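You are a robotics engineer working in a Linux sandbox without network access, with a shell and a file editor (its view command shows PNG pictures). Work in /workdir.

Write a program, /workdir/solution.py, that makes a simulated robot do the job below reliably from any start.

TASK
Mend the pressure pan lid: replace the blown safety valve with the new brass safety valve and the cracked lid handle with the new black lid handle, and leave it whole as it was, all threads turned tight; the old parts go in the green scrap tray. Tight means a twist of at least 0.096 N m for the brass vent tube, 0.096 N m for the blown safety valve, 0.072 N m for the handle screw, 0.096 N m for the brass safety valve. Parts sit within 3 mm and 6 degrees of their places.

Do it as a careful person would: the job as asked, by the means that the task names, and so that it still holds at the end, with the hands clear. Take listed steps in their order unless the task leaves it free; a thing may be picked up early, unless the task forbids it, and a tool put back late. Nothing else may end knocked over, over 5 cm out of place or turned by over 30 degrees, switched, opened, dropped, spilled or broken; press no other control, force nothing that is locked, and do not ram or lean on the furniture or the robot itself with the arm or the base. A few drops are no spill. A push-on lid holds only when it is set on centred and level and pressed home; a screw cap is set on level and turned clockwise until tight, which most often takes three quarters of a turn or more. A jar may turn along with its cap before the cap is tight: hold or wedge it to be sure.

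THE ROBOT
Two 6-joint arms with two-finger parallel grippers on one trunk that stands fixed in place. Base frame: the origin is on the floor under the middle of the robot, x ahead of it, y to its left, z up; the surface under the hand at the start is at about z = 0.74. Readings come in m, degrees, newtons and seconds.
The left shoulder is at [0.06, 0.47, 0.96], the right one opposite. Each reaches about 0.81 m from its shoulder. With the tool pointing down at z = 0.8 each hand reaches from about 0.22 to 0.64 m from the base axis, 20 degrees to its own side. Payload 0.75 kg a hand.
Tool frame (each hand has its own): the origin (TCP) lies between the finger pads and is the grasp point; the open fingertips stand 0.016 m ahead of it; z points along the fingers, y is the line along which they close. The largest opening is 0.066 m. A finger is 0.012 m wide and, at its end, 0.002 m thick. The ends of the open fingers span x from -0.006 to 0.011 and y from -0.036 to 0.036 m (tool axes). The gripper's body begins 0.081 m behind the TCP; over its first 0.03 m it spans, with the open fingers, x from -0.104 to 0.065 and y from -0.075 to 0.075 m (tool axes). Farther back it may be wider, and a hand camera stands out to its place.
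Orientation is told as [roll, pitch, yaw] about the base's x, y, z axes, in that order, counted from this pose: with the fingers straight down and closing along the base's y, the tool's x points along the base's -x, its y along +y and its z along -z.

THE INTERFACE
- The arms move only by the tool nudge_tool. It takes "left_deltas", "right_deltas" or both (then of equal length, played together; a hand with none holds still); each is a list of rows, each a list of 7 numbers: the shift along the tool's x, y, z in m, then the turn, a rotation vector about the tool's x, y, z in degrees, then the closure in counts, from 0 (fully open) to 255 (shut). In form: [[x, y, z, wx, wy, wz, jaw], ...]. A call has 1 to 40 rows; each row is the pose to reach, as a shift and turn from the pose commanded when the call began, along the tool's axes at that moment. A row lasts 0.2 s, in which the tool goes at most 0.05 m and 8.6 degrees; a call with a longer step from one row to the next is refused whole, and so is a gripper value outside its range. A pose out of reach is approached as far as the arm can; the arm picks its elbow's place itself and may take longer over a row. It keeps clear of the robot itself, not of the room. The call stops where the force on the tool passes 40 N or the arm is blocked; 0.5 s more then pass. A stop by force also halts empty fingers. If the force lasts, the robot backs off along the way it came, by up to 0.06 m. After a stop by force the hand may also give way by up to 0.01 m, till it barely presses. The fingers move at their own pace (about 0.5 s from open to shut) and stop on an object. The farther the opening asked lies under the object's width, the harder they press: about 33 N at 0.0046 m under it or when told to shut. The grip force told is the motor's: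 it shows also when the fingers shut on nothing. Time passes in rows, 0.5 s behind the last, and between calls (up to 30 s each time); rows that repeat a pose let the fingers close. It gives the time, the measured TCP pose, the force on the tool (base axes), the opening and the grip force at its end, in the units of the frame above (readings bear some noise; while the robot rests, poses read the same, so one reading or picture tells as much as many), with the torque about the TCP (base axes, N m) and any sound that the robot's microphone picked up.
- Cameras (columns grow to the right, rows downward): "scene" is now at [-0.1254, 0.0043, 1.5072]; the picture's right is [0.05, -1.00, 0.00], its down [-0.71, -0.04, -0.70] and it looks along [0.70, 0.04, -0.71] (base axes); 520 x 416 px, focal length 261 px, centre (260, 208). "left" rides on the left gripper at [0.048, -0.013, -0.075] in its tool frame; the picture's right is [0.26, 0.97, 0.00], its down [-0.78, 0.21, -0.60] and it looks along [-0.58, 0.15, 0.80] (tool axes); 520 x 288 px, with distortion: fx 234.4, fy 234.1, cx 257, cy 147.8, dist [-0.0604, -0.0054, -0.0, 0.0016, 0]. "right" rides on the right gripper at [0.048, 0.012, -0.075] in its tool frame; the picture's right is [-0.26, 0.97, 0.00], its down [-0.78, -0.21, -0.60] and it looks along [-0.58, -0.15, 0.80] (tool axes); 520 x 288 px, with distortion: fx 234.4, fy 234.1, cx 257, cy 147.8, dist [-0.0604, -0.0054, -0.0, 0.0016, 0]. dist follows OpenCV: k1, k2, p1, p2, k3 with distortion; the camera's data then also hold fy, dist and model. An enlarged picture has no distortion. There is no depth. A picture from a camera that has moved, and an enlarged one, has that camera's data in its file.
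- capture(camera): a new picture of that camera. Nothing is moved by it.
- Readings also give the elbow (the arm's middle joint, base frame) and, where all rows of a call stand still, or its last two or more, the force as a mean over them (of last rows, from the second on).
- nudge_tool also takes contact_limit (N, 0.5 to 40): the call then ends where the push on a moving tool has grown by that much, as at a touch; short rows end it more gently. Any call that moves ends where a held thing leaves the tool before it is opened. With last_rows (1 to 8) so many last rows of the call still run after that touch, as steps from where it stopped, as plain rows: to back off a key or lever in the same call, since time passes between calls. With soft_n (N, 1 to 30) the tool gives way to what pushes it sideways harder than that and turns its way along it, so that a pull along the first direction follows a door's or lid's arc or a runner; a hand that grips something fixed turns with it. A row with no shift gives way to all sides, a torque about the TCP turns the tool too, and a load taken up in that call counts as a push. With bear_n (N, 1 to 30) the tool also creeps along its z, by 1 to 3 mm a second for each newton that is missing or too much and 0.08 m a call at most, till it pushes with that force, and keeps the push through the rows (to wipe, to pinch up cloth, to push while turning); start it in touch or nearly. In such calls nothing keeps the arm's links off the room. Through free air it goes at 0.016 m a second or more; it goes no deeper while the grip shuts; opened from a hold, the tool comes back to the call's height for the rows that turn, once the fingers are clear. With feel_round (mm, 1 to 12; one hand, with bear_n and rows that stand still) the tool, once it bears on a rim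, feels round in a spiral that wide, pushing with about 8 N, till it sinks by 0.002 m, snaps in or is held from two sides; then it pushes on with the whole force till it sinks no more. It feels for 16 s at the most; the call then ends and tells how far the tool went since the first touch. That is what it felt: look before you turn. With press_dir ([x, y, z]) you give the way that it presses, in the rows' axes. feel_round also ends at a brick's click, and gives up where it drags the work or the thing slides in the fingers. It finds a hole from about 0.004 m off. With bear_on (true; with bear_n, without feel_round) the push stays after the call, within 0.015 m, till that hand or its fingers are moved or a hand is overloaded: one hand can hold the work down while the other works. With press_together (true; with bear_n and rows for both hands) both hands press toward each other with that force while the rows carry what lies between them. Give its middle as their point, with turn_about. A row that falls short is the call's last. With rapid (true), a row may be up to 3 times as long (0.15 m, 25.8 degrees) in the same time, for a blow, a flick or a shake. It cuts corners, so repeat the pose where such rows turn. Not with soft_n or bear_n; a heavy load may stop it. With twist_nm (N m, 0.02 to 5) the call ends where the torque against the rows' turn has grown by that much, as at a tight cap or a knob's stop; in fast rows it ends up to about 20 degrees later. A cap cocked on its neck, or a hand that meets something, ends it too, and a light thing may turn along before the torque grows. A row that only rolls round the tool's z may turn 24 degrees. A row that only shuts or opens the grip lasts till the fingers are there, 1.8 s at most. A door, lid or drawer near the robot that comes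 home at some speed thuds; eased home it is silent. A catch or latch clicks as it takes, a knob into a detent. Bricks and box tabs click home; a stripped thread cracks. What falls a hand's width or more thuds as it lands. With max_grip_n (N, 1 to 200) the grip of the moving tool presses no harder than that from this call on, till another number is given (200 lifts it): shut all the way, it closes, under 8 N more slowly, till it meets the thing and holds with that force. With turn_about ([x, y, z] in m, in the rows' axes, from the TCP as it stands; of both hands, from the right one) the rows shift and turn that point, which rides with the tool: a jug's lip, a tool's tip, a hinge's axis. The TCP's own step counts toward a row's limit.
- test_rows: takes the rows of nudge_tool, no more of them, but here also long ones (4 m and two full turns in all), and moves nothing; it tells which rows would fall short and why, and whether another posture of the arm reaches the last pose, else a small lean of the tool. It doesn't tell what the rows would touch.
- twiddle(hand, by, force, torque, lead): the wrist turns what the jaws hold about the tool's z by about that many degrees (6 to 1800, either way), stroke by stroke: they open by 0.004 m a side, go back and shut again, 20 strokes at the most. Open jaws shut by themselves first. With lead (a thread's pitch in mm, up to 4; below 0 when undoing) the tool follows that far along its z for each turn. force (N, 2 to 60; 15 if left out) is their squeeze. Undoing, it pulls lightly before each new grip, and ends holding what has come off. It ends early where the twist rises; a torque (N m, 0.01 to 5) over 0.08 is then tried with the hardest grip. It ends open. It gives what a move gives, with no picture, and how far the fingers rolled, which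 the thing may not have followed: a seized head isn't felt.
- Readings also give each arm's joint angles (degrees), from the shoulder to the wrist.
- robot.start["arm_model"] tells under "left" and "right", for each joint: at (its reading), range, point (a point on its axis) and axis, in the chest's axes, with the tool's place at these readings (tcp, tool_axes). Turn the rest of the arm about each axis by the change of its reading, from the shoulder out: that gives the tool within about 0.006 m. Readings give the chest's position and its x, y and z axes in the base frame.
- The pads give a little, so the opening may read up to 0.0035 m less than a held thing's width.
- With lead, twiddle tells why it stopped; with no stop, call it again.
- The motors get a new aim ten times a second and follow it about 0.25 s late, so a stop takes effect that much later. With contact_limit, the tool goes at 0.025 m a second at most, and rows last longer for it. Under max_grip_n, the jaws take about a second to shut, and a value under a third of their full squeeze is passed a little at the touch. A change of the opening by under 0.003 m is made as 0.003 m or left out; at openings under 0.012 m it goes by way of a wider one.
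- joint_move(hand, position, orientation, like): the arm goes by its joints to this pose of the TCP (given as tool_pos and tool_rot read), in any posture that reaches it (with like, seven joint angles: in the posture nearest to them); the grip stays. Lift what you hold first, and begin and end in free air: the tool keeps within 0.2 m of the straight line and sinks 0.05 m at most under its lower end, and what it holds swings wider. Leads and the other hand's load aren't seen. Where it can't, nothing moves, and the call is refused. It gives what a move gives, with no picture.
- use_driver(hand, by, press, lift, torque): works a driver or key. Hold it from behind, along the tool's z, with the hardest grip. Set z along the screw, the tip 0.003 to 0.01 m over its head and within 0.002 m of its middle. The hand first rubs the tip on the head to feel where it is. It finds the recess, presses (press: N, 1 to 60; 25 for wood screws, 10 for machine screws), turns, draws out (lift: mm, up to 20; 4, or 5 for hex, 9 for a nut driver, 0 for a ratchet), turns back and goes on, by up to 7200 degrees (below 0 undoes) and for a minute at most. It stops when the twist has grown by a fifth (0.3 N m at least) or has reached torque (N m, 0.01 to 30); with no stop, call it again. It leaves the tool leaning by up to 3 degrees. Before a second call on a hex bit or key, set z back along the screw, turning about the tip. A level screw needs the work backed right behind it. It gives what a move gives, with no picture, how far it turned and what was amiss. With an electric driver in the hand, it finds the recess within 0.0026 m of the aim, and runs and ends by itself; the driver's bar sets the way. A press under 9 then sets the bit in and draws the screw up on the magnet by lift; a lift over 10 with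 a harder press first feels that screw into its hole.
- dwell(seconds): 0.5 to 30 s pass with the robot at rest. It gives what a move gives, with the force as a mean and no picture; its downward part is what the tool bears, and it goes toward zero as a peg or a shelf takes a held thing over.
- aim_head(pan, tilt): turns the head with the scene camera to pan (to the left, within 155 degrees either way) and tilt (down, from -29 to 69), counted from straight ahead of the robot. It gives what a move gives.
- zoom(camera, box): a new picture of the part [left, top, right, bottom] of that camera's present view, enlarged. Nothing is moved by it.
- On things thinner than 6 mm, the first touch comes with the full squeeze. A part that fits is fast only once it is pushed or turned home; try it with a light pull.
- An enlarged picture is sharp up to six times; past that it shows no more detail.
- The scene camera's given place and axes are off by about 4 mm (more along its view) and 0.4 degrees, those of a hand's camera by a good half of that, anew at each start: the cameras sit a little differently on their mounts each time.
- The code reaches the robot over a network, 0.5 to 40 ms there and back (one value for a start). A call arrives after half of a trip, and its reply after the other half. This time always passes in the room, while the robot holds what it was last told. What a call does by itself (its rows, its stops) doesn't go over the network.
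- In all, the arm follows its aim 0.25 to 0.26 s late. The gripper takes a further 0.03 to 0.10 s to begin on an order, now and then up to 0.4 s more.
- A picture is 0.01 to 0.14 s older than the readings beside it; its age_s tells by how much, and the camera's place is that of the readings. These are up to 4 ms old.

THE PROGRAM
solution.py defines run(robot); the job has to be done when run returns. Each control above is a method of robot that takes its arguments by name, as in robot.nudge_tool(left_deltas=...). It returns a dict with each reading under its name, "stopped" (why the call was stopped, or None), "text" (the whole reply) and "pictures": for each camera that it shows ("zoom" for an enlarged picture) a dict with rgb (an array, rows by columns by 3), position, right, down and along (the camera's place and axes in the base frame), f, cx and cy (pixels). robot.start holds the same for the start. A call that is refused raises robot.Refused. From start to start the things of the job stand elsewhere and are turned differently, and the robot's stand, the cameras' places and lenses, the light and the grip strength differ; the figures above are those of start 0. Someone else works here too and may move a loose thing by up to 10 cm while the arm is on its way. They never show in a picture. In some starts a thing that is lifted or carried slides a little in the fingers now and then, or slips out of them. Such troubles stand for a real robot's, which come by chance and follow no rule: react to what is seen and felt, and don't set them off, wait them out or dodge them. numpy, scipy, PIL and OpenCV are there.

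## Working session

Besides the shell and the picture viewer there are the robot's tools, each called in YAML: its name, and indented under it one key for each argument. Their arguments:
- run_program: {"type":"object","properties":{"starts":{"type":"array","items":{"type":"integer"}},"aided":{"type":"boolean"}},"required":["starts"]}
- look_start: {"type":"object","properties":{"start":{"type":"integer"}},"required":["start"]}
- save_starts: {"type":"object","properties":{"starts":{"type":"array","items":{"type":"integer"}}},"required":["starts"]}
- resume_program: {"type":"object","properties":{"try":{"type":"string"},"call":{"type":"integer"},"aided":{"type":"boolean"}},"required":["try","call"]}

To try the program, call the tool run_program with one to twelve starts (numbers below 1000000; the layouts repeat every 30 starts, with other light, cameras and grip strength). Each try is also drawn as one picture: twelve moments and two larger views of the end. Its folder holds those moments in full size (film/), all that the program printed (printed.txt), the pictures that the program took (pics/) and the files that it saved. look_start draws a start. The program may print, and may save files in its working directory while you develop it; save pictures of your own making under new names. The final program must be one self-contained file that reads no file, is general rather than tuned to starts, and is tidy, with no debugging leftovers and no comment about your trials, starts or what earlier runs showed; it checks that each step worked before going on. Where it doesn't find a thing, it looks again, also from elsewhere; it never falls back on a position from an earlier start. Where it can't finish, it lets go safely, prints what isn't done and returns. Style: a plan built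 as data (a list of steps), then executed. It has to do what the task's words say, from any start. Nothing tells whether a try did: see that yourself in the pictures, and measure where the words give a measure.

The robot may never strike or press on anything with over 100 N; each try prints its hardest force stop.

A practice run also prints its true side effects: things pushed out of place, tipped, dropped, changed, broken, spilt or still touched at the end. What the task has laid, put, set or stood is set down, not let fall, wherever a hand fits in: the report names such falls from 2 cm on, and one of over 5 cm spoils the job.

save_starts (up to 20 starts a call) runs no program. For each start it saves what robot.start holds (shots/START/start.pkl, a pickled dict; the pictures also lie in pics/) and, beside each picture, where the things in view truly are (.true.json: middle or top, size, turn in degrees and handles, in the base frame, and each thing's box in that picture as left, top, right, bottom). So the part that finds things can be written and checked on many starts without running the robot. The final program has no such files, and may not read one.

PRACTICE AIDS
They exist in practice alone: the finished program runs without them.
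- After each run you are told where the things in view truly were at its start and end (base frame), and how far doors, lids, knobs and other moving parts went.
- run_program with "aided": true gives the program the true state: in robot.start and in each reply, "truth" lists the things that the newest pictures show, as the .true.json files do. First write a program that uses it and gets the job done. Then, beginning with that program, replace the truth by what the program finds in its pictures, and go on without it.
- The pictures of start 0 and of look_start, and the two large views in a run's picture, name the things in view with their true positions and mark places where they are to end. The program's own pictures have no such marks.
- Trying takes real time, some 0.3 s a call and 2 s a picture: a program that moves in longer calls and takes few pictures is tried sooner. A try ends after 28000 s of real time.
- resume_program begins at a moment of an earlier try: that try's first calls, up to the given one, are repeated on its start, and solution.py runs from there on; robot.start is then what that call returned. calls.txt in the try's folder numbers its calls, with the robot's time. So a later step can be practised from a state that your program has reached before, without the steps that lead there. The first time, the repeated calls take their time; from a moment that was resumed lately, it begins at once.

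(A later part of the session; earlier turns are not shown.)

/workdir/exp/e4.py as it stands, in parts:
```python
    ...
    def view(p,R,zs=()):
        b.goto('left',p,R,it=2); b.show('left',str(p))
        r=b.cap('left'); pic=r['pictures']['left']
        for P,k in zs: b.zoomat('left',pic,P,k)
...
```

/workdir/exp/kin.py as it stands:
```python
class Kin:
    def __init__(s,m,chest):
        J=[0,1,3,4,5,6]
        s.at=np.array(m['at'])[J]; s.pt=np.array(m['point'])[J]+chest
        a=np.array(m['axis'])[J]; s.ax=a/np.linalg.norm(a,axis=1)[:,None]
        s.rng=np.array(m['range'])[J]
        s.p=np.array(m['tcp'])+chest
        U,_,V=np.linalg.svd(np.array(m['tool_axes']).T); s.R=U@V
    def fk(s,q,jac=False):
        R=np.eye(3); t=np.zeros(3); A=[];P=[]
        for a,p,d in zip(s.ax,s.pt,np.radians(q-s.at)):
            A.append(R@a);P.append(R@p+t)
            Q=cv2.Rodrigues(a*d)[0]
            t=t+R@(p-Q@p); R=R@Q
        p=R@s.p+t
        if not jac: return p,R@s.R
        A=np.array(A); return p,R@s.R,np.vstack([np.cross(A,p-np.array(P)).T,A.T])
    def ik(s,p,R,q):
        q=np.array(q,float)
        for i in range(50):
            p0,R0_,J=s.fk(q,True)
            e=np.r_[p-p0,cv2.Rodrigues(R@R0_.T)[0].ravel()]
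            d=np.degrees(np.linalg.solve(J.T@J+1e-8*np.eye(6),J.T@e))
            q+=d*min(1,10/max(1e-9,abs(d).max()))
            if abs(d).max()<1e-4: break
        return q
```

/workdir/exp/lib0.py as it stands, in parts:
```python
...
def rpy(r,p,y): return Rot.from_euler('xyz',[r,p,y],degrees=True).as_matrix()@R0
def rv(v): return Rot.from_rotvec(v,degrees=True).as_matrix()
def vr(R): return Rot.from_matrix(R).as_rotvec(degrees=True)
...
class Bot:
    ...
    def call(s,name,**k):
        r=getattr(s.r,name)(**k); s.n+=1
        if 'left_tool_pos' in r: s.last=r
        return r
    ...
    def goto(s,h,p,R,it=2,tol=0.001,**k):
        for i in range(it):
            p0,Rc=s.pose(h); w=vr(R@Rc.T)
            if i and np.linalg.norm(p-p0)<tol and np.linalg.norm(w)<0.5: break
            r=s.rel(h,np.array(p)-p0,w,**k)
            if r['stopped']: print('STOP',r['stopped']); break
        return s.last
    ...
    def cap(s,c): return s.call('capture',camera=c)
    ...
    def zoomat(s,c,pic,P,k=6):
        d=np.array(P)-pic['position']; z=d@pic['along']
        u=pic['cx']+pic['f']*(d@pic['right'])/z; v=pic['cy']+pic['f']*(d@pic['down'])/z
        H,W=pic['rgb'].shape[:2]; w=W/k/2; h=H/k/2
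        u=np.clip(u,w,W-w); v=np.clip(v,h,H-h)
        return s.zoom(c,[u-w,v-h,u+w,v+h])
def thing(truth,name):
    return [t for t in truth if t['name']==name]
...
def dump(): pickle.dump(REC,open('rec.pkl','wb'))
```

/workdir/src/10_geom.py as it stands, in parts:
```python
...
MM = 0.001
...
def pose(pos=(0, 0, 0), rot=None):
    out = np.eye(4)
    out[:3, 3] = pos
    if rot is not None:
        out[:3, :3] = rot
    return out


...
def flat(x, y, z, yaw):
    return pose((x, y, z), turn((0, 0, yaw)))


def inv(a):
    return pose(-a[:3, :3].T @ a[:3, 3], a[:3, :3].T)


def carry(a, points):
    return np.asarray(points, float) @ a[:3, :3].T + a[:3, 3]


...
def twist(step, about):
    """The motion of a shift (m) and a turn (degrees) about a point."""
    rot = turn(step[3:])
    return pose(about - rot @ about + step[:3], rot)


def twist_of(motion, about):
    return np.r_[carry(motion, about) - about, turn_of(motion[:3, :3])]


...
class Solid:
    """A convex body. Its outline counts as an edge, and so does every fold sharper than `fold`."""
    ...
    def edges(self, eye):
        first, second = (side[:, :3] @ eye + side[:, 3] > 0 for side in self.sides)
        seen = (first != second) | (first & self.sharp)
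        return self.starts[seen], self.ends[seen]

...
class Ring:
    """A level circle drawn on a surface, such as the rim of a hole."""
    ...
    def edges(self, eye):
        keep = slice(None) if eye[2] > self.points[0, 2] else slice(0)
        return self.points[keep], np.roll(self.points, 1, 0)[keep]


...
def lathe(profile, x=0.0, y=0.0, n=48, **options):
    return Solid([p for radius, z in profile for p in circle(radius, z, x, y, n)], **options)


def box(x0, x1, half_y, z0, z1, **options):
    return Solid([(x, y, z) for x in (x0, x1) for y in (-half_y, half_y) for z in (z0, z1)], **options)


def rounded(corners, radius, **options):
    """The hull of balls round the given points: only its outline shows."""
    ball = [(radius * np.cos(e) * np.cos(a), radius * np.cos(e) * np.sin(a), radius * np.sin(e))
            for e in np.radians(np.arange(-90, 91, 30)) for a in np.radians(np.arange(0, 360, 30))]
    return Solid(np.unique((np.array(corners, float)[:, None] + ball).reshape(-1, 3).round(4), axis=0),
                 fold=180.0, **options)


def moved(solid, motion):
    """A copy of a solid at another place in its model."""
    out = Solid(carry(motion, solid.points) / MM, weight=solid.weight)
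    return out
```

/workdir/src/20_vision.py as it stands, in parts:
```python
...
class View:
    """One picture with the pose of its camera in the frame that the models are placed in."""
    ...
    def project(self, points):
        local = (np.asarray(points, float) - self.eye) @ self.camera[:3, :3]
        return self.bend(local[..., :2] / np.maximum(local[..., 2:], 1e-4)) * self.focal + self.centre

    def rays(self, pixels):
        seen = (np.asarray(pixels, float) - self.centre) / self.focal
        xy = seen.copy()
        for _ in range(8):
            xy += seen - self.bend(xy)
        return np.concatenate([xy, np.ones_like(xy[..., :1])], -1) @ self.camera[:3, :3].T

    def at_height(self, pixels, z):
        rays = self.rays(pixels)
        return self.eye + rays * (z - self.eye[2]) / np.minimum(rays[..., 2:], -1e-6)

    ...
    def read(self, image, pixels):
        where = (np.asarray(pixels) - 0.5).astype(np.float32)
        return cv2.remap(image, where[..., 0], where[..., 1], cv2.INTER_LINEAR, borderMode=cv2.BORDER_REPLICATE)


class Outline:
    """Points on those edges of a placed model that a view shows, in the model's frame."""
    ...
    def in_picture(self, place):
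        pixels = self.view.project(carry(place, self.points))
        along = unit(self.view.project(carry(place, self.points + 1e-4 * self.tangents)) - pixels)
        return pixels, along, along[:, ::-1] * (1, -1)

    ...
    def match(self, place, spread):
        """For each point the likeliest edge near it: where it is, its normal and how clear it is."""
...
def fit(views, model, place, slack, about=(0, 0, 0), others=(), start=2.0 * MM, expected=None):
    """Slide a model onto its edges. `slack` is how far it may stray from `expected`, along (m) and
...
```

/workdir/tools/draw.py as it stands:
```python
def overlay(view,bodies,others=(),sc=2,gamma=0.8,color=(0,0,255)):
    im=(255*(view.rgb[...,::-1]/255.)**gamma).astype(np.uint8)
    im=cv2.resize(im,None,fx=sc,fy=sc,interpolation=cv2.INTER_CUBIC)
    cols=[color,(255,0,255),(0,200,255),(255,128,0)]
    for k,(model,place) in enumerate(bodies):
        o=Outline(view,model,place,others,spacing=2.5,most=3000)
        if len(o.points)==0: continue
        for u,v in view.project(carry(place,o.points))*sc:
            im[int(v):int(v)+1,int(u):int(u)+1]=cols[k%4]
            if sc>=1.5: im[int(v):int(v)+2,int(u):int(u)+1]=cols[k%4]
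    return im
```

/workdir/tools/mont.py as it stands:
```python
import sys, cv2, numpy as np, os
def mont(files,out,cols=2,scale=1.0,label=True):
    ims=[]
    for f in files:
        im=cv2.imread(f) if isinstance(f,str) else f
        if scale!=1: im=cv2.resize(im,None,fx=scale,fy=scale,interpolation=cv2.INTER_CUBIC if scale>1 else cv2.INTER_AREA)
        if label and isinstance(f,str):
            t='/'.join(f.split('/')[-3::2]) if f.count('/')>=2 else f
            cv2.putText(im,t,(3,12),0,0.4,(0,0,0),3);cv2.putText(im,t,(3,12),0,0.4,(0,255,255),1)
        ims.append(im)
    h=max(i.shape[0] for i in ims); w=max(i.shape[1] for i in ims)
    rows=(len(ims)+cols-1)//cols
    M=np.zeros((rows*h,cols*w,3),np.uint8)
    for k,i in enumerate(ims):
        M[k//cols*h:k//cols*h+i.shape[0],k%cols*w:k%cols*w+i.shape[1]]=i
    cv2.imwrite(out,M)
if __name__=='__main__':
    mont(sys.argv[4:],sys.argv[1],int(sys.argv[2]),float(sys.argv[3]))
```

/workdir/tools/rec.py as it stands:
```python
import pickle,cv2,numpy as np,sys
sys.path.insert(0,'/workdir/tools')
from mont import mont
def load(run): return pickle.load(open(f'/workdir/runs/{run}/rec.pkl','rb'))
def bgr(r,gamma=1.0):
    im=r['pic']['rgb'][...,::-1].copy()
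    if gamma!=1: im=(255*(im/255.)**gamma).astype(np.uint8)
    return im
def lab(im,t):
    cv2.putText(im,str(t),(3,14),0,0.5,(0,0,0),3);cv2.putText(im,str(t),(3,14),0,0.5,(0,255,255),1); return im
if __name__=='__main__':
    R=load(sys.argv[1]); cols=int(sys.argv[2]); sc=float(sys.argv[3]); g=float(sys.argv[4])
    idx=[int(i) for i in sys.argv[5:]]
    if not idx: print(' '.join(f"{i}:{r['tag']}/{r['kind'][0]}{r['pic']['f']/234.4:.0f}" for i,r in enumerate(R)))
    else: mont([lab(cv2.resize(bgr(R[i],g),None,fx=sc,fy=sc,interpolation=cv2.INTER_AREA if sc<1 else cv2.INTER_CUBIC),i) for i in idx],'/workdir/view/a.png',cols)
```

View /workdir/view/a.png

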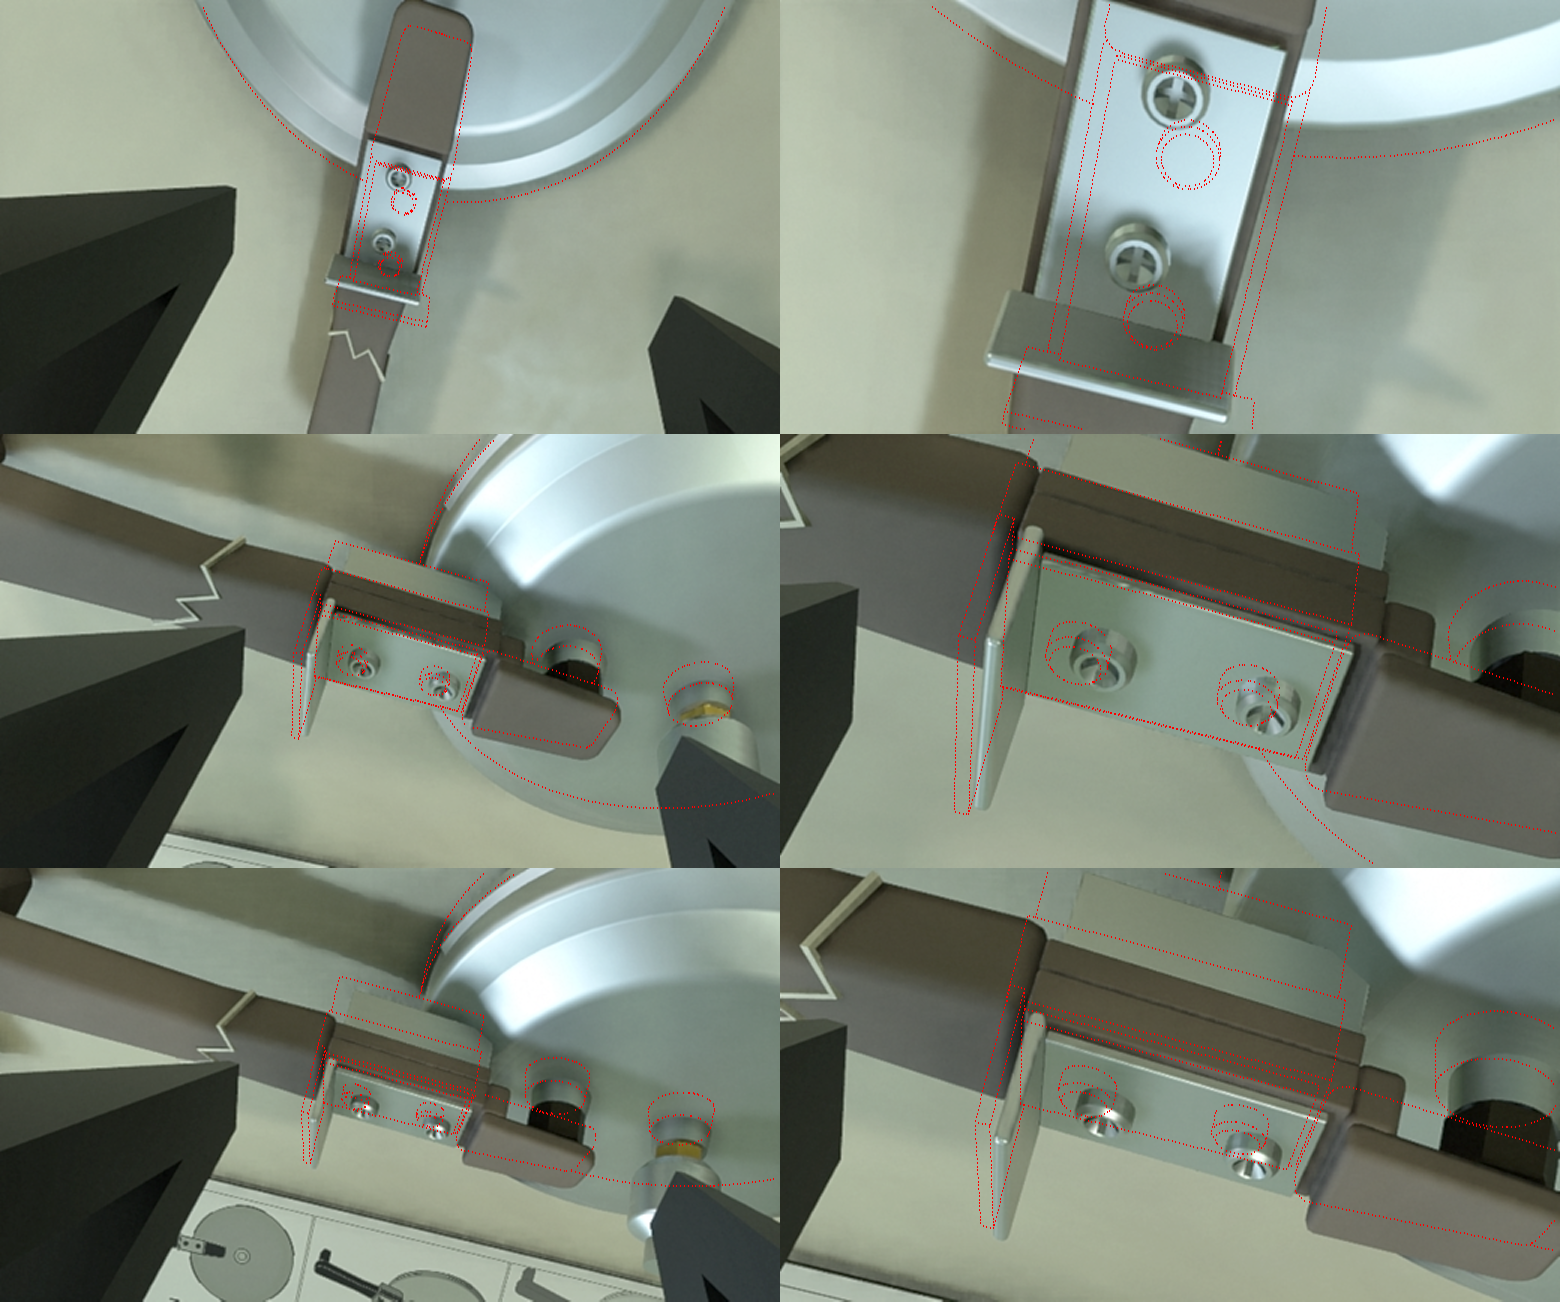

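```bash
cd /workdir; python3 - <<'EOF'
import json,numpy as np,collections
D=collections.defaultdict(list); S={}
for s in range(20):
    T={}
    for c in ('scene','left','right'):
        for t in json.load(open(f'shots/{s}/pics/000_{c}.true.json'))['things']:
            if 'centre' in t: T[(t['name'],tuple(t['centre']))]=t
    g=lambda n:[t for k,t in T.items() if k[0]==n]
    for t in T.values(): S[t['name']]=(t['size'],t['foot_top_z']) if t['name'] not in S or not t['tilt'] else S[t['name']]
    if g('small whistle weight') and g('cracked lid handle'):
        O=np.array(g('small whistle weight')[0]['centre'][:2]); e=np.array(g('cracked lid handle')[0]['centre'][:2])-O; e/=np.linalg.norm(e)
        for k,t in T.items():
            d=np.array(k[1][:2])-O
            if k[0] in('pressure pan lid','steel hand guard','handle screw','blown safety valve','cracked lid handle'):
                D[k[0]+(str(int(d@e>0.098)) if 'screw' in k[0] else '')].append([d@e,e[0]*d[1]-e[1]*d[0]])
    if g('repair tray') and g('black lid handle'):
        O=np.array(g('repair tray')[0]['centre'][:2]); a=np.radians(g('black lid handle')[0]['yaw']); e=np.array([np.cos(a),np.sin(a)])
        for n in('black lid handle','cross screwdriver'):
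            if g(n): d=np.array(g(n)[0]['centre'][:2])-O; D[n].append([d@e,e[0]*d[1]-e[1]*d[0]])
for k,v in D.items(): print(k,len(v),np.round(np.mean(v,0)*1e3,2),np.round(np.std(v,0)*1e3,2))
for k,v in S.items(): print(k,v)
EOF
cat >> src/20_vision.py <<'EOF'


def responses(view, shrink):
    """For eight directions, how clearly an edge runs across each at every pixel of the shrunk picture."""
    small = cv2.resize(view.tone, None, fx=1 / shrink, fy=1 / shrink, interpolation=cv2.INTER_AREA)
    gx, gy = (cv2.Sobel(small, cv2.CV_32F, dx, 1 - dx) / 4 for dx in (1, 0))
    xx, xy, yy = (gx * gx).mean(2), (gx * gy).mean(2), (gy * gy).mean(2)
    strength = np.sqrt(xx + yy)
    clear = np.clip(strength - 0.02, 0, None) / (strength + 0.07)
    maps = []
    for a in np.arange(8) * np.pi / 8:
        share = (xx * np.cos(a) ** 2 + xy * np.sin(2 * a) + yy * np.sin(a) ** 2) / (xx + yy + 1e-9)
        maps.append((clear * (share ** 3 - 0.3)).astype(np.float32))
    return maps


def seek(view, model, places, reach, about=(0, 0, 0), others=(), grain=0.8 * MM, keep=3, level=False):
    """Slide the outline of each trial place across the picture by up to `reach`; gives the best places."""
    scale = view.scale(carry(places[0], about))
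    shrink = max(1, int(round(grain * scale)))
    span = int(np.ceil(reach * scale / shrink))
    maps = [np.pad(m, span + 1) for m in responses(view, shrink)]
    found = []
    for place in places:
        outline = Outline(view, model, place, others, spacing=max(3.0, 1.5 * shrink), most=250)
        if len(outline.points) < 8:
            continue
        pixels, _, across = outline.in_picture(place)
        bins = np.round(np.arctan2(across[:, 1], across[:, 0]) * 8 / np.pi).astype(int) % 8
        total = np.zeros((2 * span + 1,) * 2, np.float32)
        for (u, v), k, weight in zip((pixels / shrink).astype(int) + 1, bins, outline.weights):
            total += weight * maps[k][v:v + 2 * span + 1, u:u + 2 * span + 1]
        total /= outline.weights.sum()
        for _ in range(keep):
            v, u = np.unravel_index(total.argmax(), total.shape)
            point = carry(place, about)
            pixel = view.project(point) + (np.array([u, v]) - span) * shrink
            there = (view.at_height(pixel, point[2]) if level
                     else view.eye + view.rays(pixel) * view.focal[0] / view.scale(point))
            found.append((float(total[v, u]), pose(there - point) @ place))
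            total[max(v - 2, 0):v + 3, max(u - 2, 0):u + 3] = -1
    return sorted(found, key=lambda f: -f[0])[:keep]
EOF
python3 - <<'EOF'
import re
s=open('/workdir/src/10_geom.py').read()
s=s.replace("Solid(np.unique((np.array(corners, float)[:, None] + ball).reshape(-1, 3).round(4), axis=0),\n                 fold=180.0, **options)","Solid((np.array(corners, float)[:, None] + ball).reshape(-1, 3), fold=180.0, **options)")
s=s[:s.index("\n\ndef moved(")]
open('/workdir/src/10_geom.py','w').write(s)
EOF
cat > tools/bundle.py <<'EOF'
# offline: fit shape parameters and one pose per group of views
from scipy.spatial import cKDTree
def index_outline(o,model,place):
    eye=carry(inv(place),o.view.eye); best=np.full(len(o.points),1e9); out=np.zeros((len(o.points),4))
    for k,part in enumerate(model):
        if part.weight<=0: continue
        a,b=part.edges(eye)
        if not len(a): continue
        tr=cKDTree(part.points); ia=tr.query(a)[1]; ib=tr.query(b)[1]
        d=b-a; t=np.clip(((o.points[:,None]-a)*d).sum(2)/(d*d).sum(1),0,1)
        dist=np.linalg.norm(o.points[:,None]-a-t[...,None]*d,axis=2); e=dist.argmin(1); r=np.arange(len(e))
        m=dist[r,e]<best; best[m]=dist[r,e][m]; out[m]=np.c_[np.full(len(e),k),ia[e],ib[e],t[r,e]][m]
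    off=np.r_[0,np.cumsum([len(p.points) for p in model])]
    k=out[:,0].astype(int)
    return off[k]+out[:,1].astype(int),off[k]+out[:,2].astype(int),out[:,3:]
def bundle(make,P,sig,groups,places,about,slack,spreads=(1.0,0.7,0.5,0.4,0.3,0.2,0.15,0.15),others=None):
    names=[n for n in P if sig.get(n,2)>0]; P=dict(P); P0=dict(P); places=list(places); exp=list(places); about=np.array(about,float)
    probes=np.diag([1e-5]*3+[1e-2]*3); n=len(names); G=len(groups)
    for sp in spreads:
        model=make(P); V0=np.concatenate([p.points for p in model])
        dV=[(np.concatenate([p.points for p in make({**P,k:P[k]+0.01})])-V0)/0.01 for k in names]
        A=[];B=[];W=[];SP=[]
        for g,views in enumerate(groups):
            pl=places[g]
            for v in views:
                o=Outline(v,model,pl,others[g] if others else (),spacing=3)
                if len(o.points)<4: continue
                ia,ib,t=index_outline(o,model,pl)
                s=max(1.2,sp*MM*v.scale(carry(pl,about))); goal,ac,cl=o.match(pl,s)
                px=v.project(carry(pl,o.points)); J=np.zeros((len(px),n+6*G))
                for i,d in enumerate(dV): J[:,i]=((v.project(carry(pl,o.points+0.01*(d[ia]*(1-t)+d[ib]*t)))-px)*ac).sum(1)/0.01
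                for i,p in enumerate(probes): J[:,n+6*g+i]=((v.project(carry(pl@twist(p,about),o.points))-px)*ac).sum(1)/p[i]
                A.append(J);B.append(((goal-px)*ac).sum(1));W.append(cl);SP.append(np.full(len(cl),s))
        A,B,W,SP=map(np.concatenate,(A,B,W,SP))
        sg=np.r_[[sig.get(k,2) for k in names],np.tile(slack,G)]
        x0=np.r_[[P[k]-P0[k] for k in names],np.concatenate([twist_of(inv(e)@p,about) for e,p in zip(exp,places)])]
        x=np.zeros(len(sg)); As=A*sg
        for it in range(6):
            w=0.25*W/(0.5*SP**2+(B-A@x)**2); H=As.T@(As*w[:,None])+np.eye(len(sg))
            x=sg*np.linalg.solve(H,As.T@(w*B)-x0/sg)
        for i,k in enumerate(names): P[k]+=x[i]
        places=[p@twist(x[n+6*g:n+6*g+6],about) for g,p in enumerate(places)]
    sd=np.sqrt(np.diag(np.linalg.inv(H)))*sg
    print(', '.join(f'{k}={P[k]:.2f}({sd[i]:.2f})' for i,k in enumerate(names)))
    return P,places
EOF
cat > tools/base.py <<'EOF'
import glob,sys,pickle,time
for f in sorted(glob.glob('/workdir/src/[1-3]*.py'))+['/workdir/tools/draw.py','/workdir/tools/bundle.py']: exec(open(f).read())
sys.path.insert(0,'/workdir/tools')
from rec import *
np.set_printoptions(precision=2,suppress=True,linewidth=170)
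def tw(a,b,about=(0,0,0)): return twist_of(inv(a)@b,np.array(about,float))*[1e3,1e3,1e3,1,1,1]
EOF
cat > tools/an4.py <<'EOF'
exec(open('tools/base.py').read())
R=load('007_start0')
P=dict(gx0=76.5,gx1=120.5,gx2=122.5,gy=12,gz0=50,gz1=52,uy=17,uz=72,sr=4.25,sz1=55,sr2=3.5,sz2=56,s1=86,s2=110,sr3=2.6,
  mx0=74,mx1=123,my=14,mz0=36,mz1=50,bx0=74,bx1=121,by=13,bz0=22,br=10,br0=11,bz=35,bzz=28,vx=46,
  r0=96,z0=0,r1=96,z1=10,r2=85,z2=17,r3=70,z3=27,nx0=35,nx1=71,ny0=8,ny1=11,nz0=53,nz1=54,wr=15,wz0=44,wz1=64,wr2=7,wz2=71,wz3=80)
def make(P):
    p=type('P',(),P)
    sc=[(p.sr,p.gz1),(p.sr,p.sz1),(p.sr2,p.sz2)]
    return [box(p.gx0,p.gx1,p.gy,p.gz0,p.gz1),box(p.gx1,p.gx2,p.uy,p.gz0,p.uz),lathe(sc,p.s1),lathe(sc,p.s2),Ring(p.s1,0,p.sz2,p.sr3),Ring(p.s2,0,p.sz2,p.sr3),
      box(p.mx0,p.mx1,p.my,p.mz0,p.mz1),box(p.bx0,p.bx1,p.by,p.bz0,p.mz0),lathe([(p.br0,p.bzz),(p.br,p.bz)],p.vx),lathe([(p.br0,p.bzz),(p.br,p.bz)],0),
      lathe([(p.r0,p.z0),(p.r0,p.z1)],n=96),lathe([(p.r2,p.z2),(p.r3,p.z3)],n=96),
      lathe([(p.wr,p.wz0),(p.wr,p.wz1),(p.wr2,p.wz2)]),lathe([(p.wr2,p.wz2),(p.wr2,p.wz3)]),
      box(123,254,14,36,54,weight=0),
      rounded([(x,s*y,z) for x,y in((p.nx0,p.ny0),(p.nx1,p.ny1)) for s in(-1,1) for z in(p.nz0,p.nz1)],3)]
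L=flat(0.437,0.140,0.74,-87); about=np.array([0.098,0,0.052])
GI=([12,13,14,15],[16,17,18,19],[20,21,22,23,24],[25,26,27,28,29],[30,31,32,33],[34,35,36,37,38])
groups=[[View(R[i]['pic']) for i in g] for g in GI]; places=[]
M=make(P)
for V in groups:
    t=time.time()
    c=seek(V[1],M,[L],0.015,about)
    f=max((fit(V,M,p,[0.01]*3+[3]*3,about) for s,p in c),key=lambda f:f.score); places.append(f.place)
    print([round(s,2) for s,p in c],f.score,f.count,tw(L,f.place,about),time.time()-t)
sig=dict(gz0=0.1,uz=0.3,s1=0.1,s2=0.1,vx=0.1,z0=0.1,sz2=0.3,wz3=0.3)
P,places=bundle(make,P,sig,groups,places,about,[0.01]*3+[3]*3,spreads=(2,1.5,1,1,0.7,0.5,0.4,0.3,0.2,0.15))
for p in places: print(tw(L,p,about))
M=make(P); ims=[]
for k in (0,3,5): ims+=[overlay(groups[k][i],[(M,places[k])],sc=1.5) for i in(1,2)]
mont(ims,'view/a.png',2)
EOF
python3 tools/an4.py
```

```text
pressure pan lid 20 [11.52  0.04] [0.47 0.37]
steel hand guard 20 [9.992e+01 2.000e-02] [0.46 0.33]
handle screw0 13 [85.97  0.19] [0.48 0.41]
cracked lid handle 20 [143.93  -0.  ] [0.32 0.  ]
black lid handle 15 [-0.1  64.99] [0.57 0.37]
cross screwdriver 15 [ 1.000e-02 -6.204e+01] [0.52 0.21]
handle screw1 10 [109.98   0.12] [0.45 0.38]
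blown safety valve 7 [45.78  0.19] [0.45 0.22]
pressure pan lid ([0.221, 0.198, 0.041], [0.74, 0.781])
black lid handle ([0.222, 0.031, 0.057], [0.744, 0.801])
steel hand guard ([0.046, 0.034, 0.022], [0.79, 0.812])
small whistle weight ([0.03, 0.03, 0.036], [0.784, 0.82])
handle screw ([0.009, 0.009, 0.022], [0.774, 0.796])
cracked lid handle ([0.222, 0.031, 0.057], [0.74, 0.797])
green scrap tray ([0.16, 0.3, 0.03], [0.74, 0.77])
cross screwdriver ([0.204, 0.034, 0.031], [0.744, 0.775])
repair tray ([0.22, 0.32, 0.04], [0.74, 0.78])
brass safety valve ([0.021, 0.018, 0.019], [0.74, 0.759])
blown safety valve ([0.021, 0.018, 0.019], [0.769, 0.788])
pan lid leaflet ([0.42, 0.193, 0.265], [0.74, 1.005])
brass vent tube ([0.017, 0.015, 0.035], [0.769, 0.804])
[0.16, 0.15, 0.14] 0.5434500433370711 1614 [-6.02 -2.73 -1.76 -2.02 -4.69 -1.72] 0.5821678638458252
[0.2, 0.14, 0.12] 0.4323906384254439 3011 [-3.9  -2.06 -3.38  2.96  3.04 -1.13] 0.9140384197235107
[0.15, 0.14, 0.12] 0.41277088314936294 3457 [-2.37 -0.86  1.65  2.    1.88 -0.89] 1.0280842781066895
[0.17, 0.15, 0.14] 0.5093928625126176 3073 [-2.79  3.13  2.02  1.95  1.81 -1.69] 0.9707298278808594
[0.15, 0.14, 0.14] 0.45402117733629876 2440 [-8.84 -3.03  0.3  -1.52  5.03 -1.81] 0.837043285369873
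[0.17, 0.14, 0.14] 0.5420731199306233 2971 [-3.6  -4.24  1.5  -0.67 -4.26 -1.91] 0.9964394569396973
gx0=77.12(0.06), gx1=120.73(0.10), gx2=122.53(0.10), gy=12.90(0.02), gz0=50.05(0.09), gz1=51.54(0.14), uy=16.62(0.05), uz=71.69(0.15), sr=3.59(0.03), sz1=54.60(0.16), sr2=2.76(0.03), sz2=55.79(0.14), s1=85.95(0.06), s2=110.04(0.08), sr3=2.76(0.03), mx0=74.14(0.07), mx1=123.96(0.12), my=14.81(0.03), mz0=36.12(0.14), mz1=51.34(0.14), bx0=74.41(0.13), bx1=122.76(0.21), by=9.53(0.12), bz0=18.76(0.21), br=9.43(0.06), br0=10.46(0.05), bz=35.94(0.17), bzz=27.77(0.18), vx=46.00(0.05), r0=99.02(0.09), z0=-0.01(0.10), r1=96.00(2.00), z1=16.32(0.18), r2=88.07(0.08), z2=19.96(0.18), r3=70.00(2.00), z3=27.00(2.00), nx0=35.95(0.06), nx1=71.06(0.06), ny0=9.20(0.05), ny1=11.88(0.04), nz0=53.03(0.15), nz1=54.33(0.15), wr=14.51(0.05), wz0=46.59(0.20), wz1=66.68(0.23), wr2=7.95(0.05), wz2=71.02(0.22), wz3=79.85(0.19)
[-7.25 -3.67 -1.   -1.13  1.82 -1.5 ]
[-3.96 -2.32 -3.19 -0.48  1.6  -1.61]
[-3.32  2.53 -1.35  0.56  2.05 -1.04]
[-3.13  5.87  0.53  0.99  2.52 -0.33]
[-7.11 -4.45 -2.14 -0.81  1.09 -1.89]
[-4.03 -3.26 -0.05 -0.89  1.05 -1.61]
```

View /workdir/view/a.png

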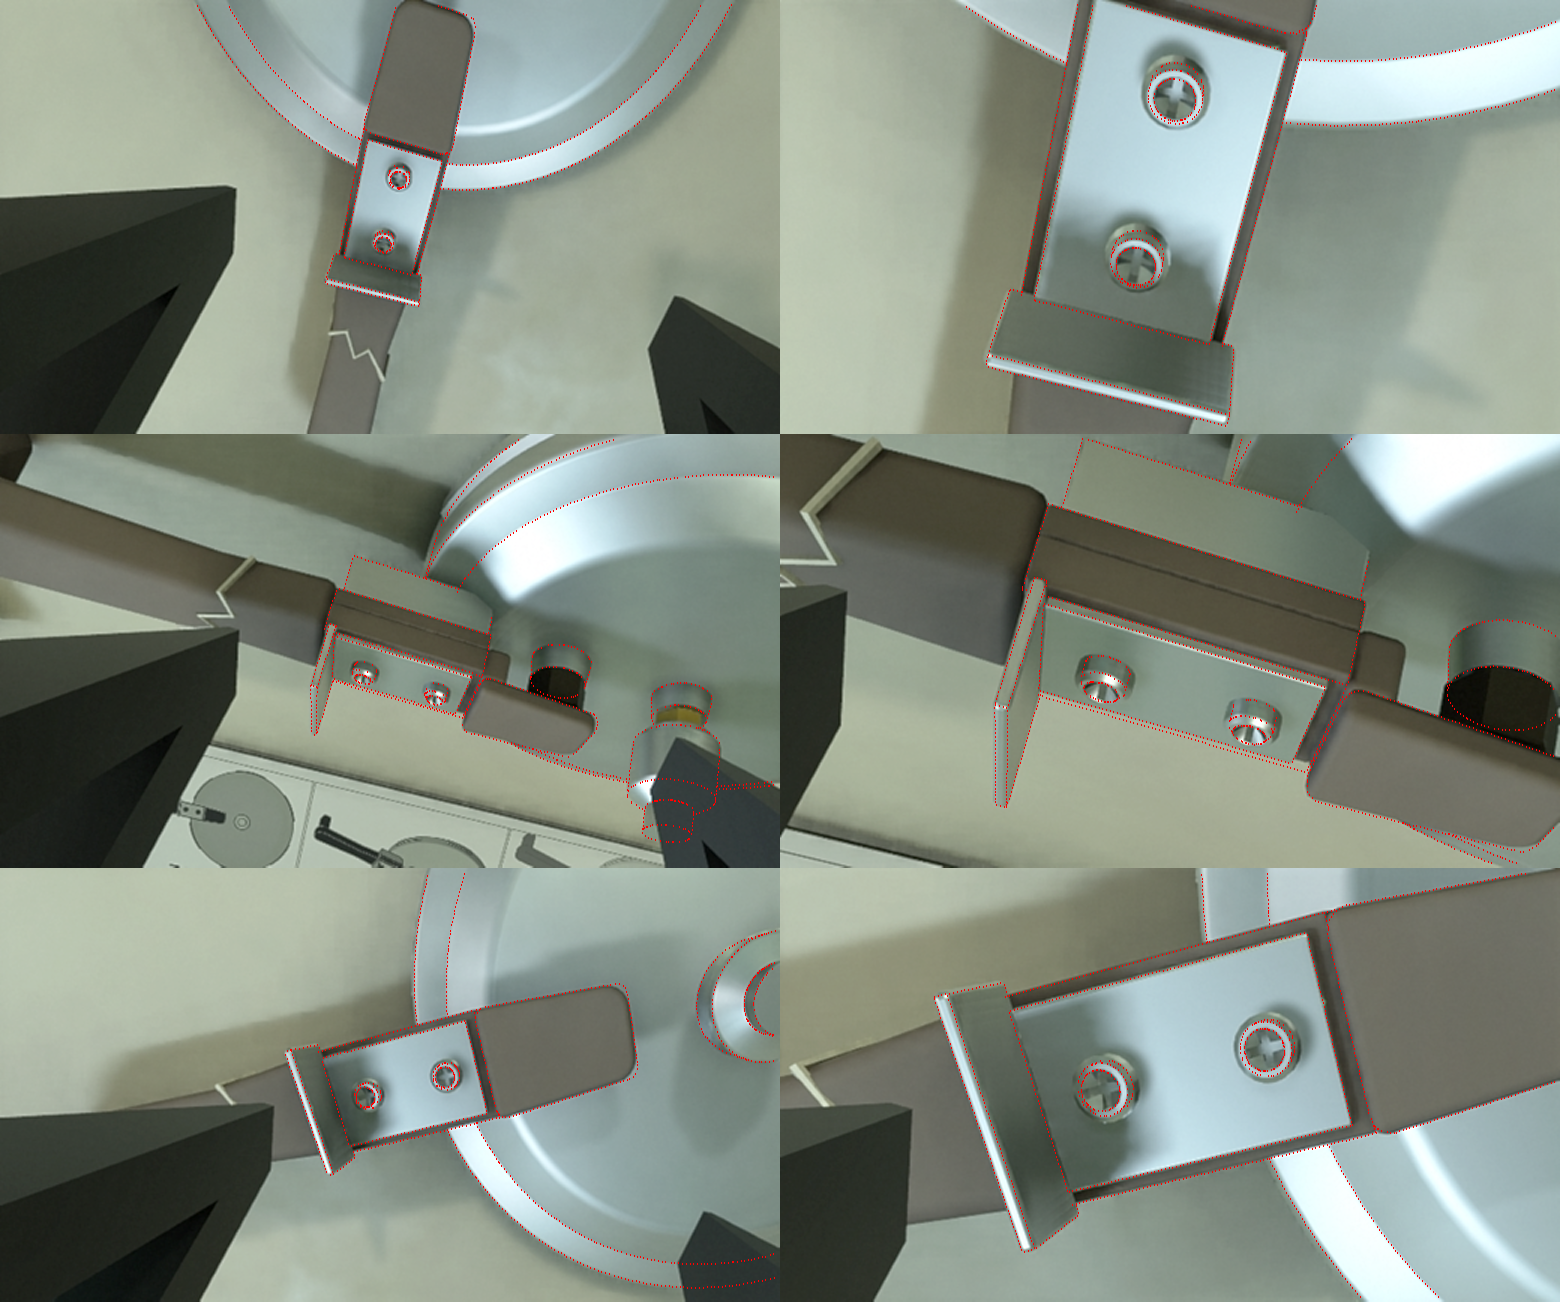

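```bash
cd /workdir; cat > exp/e5.py <<'EOF'
def run(robot):
    b=Bot(robot); h='left'
    K=Kin(robot.start['arm_model'][h],np.array(robot.start['chest position']))
    cp,cR=b.pose(h); LOG=[]
    def cmd(path,tag,hold=0):
        nonlocal cp,cR
        rows=[[*map(float,cR.T@(P-cp)),*map(float,vr(cR.T@Q)),0] for P,Q in path]
        rows+=[rows[-1]]*hold
        r=b.call('nudge_tool',left_deltas=rows)
        cp,cR=path[-1]
        p,R=b.pose(h)
        LOG.append(dict(tag=tag,cp=cp,cR=cR,p=p,R=R,q=r['left_joint angles'],F=r['left_wrist_force'],T=r['left_torque'],t=r['t']))
    def line(P,Q,n): 
        w=vr(Q@cR.T); return [(cp+(P-cp)*i/n,rv(w*i/n)@cR) for i in range(1,n+1)]
    T=robot.start['truth']
    w=np.array(thing(T,'small whistle weight')[0]['centre']); yaw=thing(T,'pressure pan lid')[0]['yaw']
    ex=np.array([np.cos(np.radians(yaw)),np.sin(np.radians(yaw)),0])
    b.goto('right',np.array([0.3,-0.4,1.05]),rpy(0,0,0),it=1)
    P0=w+0.07*ex; P0[2]=0.88; Q0=rpy(0,0,yaw)
    cmd(line(P0,Q0,20),'go')
    q0=K.ik(P0,Q0,np.array(b.last['left_joint angles'])[[0,1,3,4,5,6]])
    def jq(d,tag,hold=0): cmd([K.fk(q0+d)],tag,hold)
    for s in np.r_[0.8,1.6,np.arange(1.7,2.75,0.1),np.arange(2.4,0,-0.3),np.arange(0.2,-0.85,-0.1)]: jq(np.array([1,-1,1,1,-1,1])*s,'s')
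    rng=np.random.default_rng(0)
    for i in range(14): jq(rng.uniform(-1,1,6)*[1,2,2,1.5,2,2],'r')
    for i in range(6):
        d=rng.uniform(-1,1,6)*[1,1,1,1,1,1]; a=np.array([0.5,1.5,1.0,0.5,0.8,0.8])
        cmd([K.fk(q0+d+a*k) for k in (1,1,-0.85,-0.85,0.72,0.72,-0.6,-0.6,0.5,0.5,-0.4,-0.4,0.25,0.25,0)],'d')
    jq(np.zeros(6),'z')
    for k,a in enumerate((0,-40,-80,-40,0,40,80)):
        q=K.ik(cp,cR,q0); d=(q0[5]+a-q[5]); cmd([K.fk(q+[0,0,0,0,0,d*i/6]) for i in range(1,7)],'roll',2)
        b.tag='roll'; pic=b.cap('left')['pictures']['left']; b.zoomat('left',pic,w+0.09*ex+[0,0,-0.01],2.5)
    p,R=b.pose(h); b.tag='finger'
    for sg in(-1,1): b.zoomat('left',pic,p+R@[0.003,sg*(0.036),0.010],4)
    pickle.dump(dict(log=LOG,start={k:v for k,v in robot.start.items() if k!='pictures'}),open('log.pkl','wb')); dump()
EOF
cat exp/lib0.py exp/kin.py exp/e5.py > solution.py
cat > tools/an5.py <<'EOF'
exec(open('exp/lib0.py').read()); exec(open('exp/kin.py').read())
import pickle,sys
D=pickle.load(open(sys.argv[1],'rb')); st=D['start']
K=Kin(st['arm_model']['left'],np.array(st['chest position']))
prev=None
for l in D['log']:
    q=np.array(l['q'])[[0,1,3,4,5,6]]
    p,R,J=K.fk(q,True); e=np.r_[(l['p']-p)/0.00005,np.radians(vr(l['R']@R.T))/np.radians(0.03)]
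    A=np.vstack([J*np.radians(1)/np.r_[[0.00005]*3,[np.radians(0.03)]*3][:,None],np.eye(6)/0.03])
    qm=q+np.linalg.lstsq(A,np.r_[e,np.zeros(6)],rcond=None)[0]; qc=K.ik(l['cp'],l['cR'],q)
    if prev is not None and l['tag'] in sys.argv[2]: print(l['tag'],' | '.join(f'{a:5.2f} {b:5.2f}' for a,b in zip(qm-prev,qc-qm)))
    prev=qm
EOF
```

```text
(no output)
```

run_program:
  starts: [0,5]
  aided: true

```text
start 0: the program ran to its end; ended at 79 s after 78 calls; force stops 0; side effects: none; picture: runs/008_start0/film.png
truly, at the start (base frame, m): pressure pan lid middle [0.438, 0.129, 0.76], turned -87.0 degrees; black lid handle middle [0.442, 0.469, 0.773], turned -2.0 degrees; steel hand guard middle [0.442, 0.041, 0.801], turned -87.0 degrees; small whistle weight middle [0.437, 0.14, 0.802], turned -87.0 degrees; handle screw middle [0.441, 0.055, 0.785], turned -87.0 degrees; cracked lid handle middle [0.444, -0.003, 0.769], turned -87.0 degrees; scrap tray top [0.463, -0.25, 0.744], turned -79.0 degrees; green scrap tray middle [0.463, -0.25, 0.755], turned -79.0 degrees; cross screwdriver middle [0.437, 0.343, 0.759], turned -2.0 degrees; repair tray middle [0.44, 0.405, 0.76], turned -92.0 degrees
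truly, at the end (base frame, m): pressure pan lid middle [0.438, 0.129, 0.76], turned -87.0 degrees; black lid handle middle [0.442, 0.469, 0.773], turned -2.0 degrees; steel hand guard middle [0.442, 0.041, 0.801], turned -87.0 degrees; small whistle weight middle [0.437, 0.14, 0.802], turned -87.0 degrees; handle screw middle [0.441, 0.055, 0.785], turned -87.0 degrees; handle screw middle [0.443, 0.031, 0.785], turned -87.0 degrees; cracked lid handle middle [0.444, -0.003, 0.769], turned -87.0 degrees; scrap tray top [0.463, -0.25, 0.744], turned -79.0 degrees; cross screwdriver middle [0.437, 0.343, 0.759], turned -2.0 degrees; pan lid leaflet middle [0.758, 0.094, 0.873], turned -84.0 degrees; green scrap tray middle [0.463, -0.25, 0.755], turned -79.0 degrees; repair tray middle [0.44, 0.405, 0.76], turned -92.0 degrees

start 5: the program ran to its end; ended at 78 s after 78 calls; force stops 0; side effects: none; picture: runs/008_start5/film.png
truly, at the start (base frame, m): pressure pan lid middle [0.421, 0.212, 0.76], turned -87.0 degrees; black lid handle middle [0.46, 0.572, 0.773], turned -2.0 degrees; steel hand guard middle [0.425, 0.124, 0.801], turned -87.0 degrees; brass vent tube middle [0.42, 0.224, 0.787], turned -87.0 degrees; small whistle weight middle [0.42, 0.224, 0.802], turned -87.0 degrees; brass safety valve middle [0.311, 0.43, 0.753], turned -100.0 degrees; handle screw middle [0.424, 0.138, 0.785], turned -87.0 degrees; handle screw middle [0.425, 0.114, 0.785], turned -87.0 degrees; blown safety valve middle [0.422, 0.178, 0.779], turned -87.0 degrees; cracked lid handle middle [0.427, 0.08, 0.769], turned -87.0 degrees; scrap tray top [0.437, -0.151, 0.744], turned -87.0 degrees; green scrap tray middle [0.437, -0.151,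 0.755], turned -87.0 degrees; cross screwdriver middle [0.456, 0.445, 0.759], turned -2.0 degrees; repair tray middle [0.458, 0.507, 0.76], turned -92.0 degrees
truly, at the end (base frame, m): pressure pan lid middle [0.421, 0.212, 0.76], turned -87.0 degrees; black lid handle middle [0.46, 0.572, 0.773], turned -2.0 degrees; steel hand guard middle [0.425, 0.124, 0.801], turned -87.0 degrees; small whistle weight middle [0.42, 0.224, 0.802], turned -87.0 degrees; brass safety valve middle [0.311, 0.43, 0.753], turned -100.0 degrees; handle screw middle [0.424, 0.138, 0.785], turned -87.0 degrees; handle screw middle [0.425, 0.114, 0.785], turned -87.0 degrees; cracked lid handle middle [0.427, 0.08, 0.769], turned -87.0 degrees; scrap tray top [0.437, -0.151, 0.744], turned -87.0 degrees; cross screwdriver middle [0.456, 0.445, 0.759], turned -2.0 degrees; green scrap tray middle [0.437, -0.151, 0.755], turned -87.0 degrees; pan lid leaflet middle [0.782, 0.138, 0.873], turned -95.0 degrees; repair tray middle [0.458, 0.507, 0.76], turned -92.0 degrees
```

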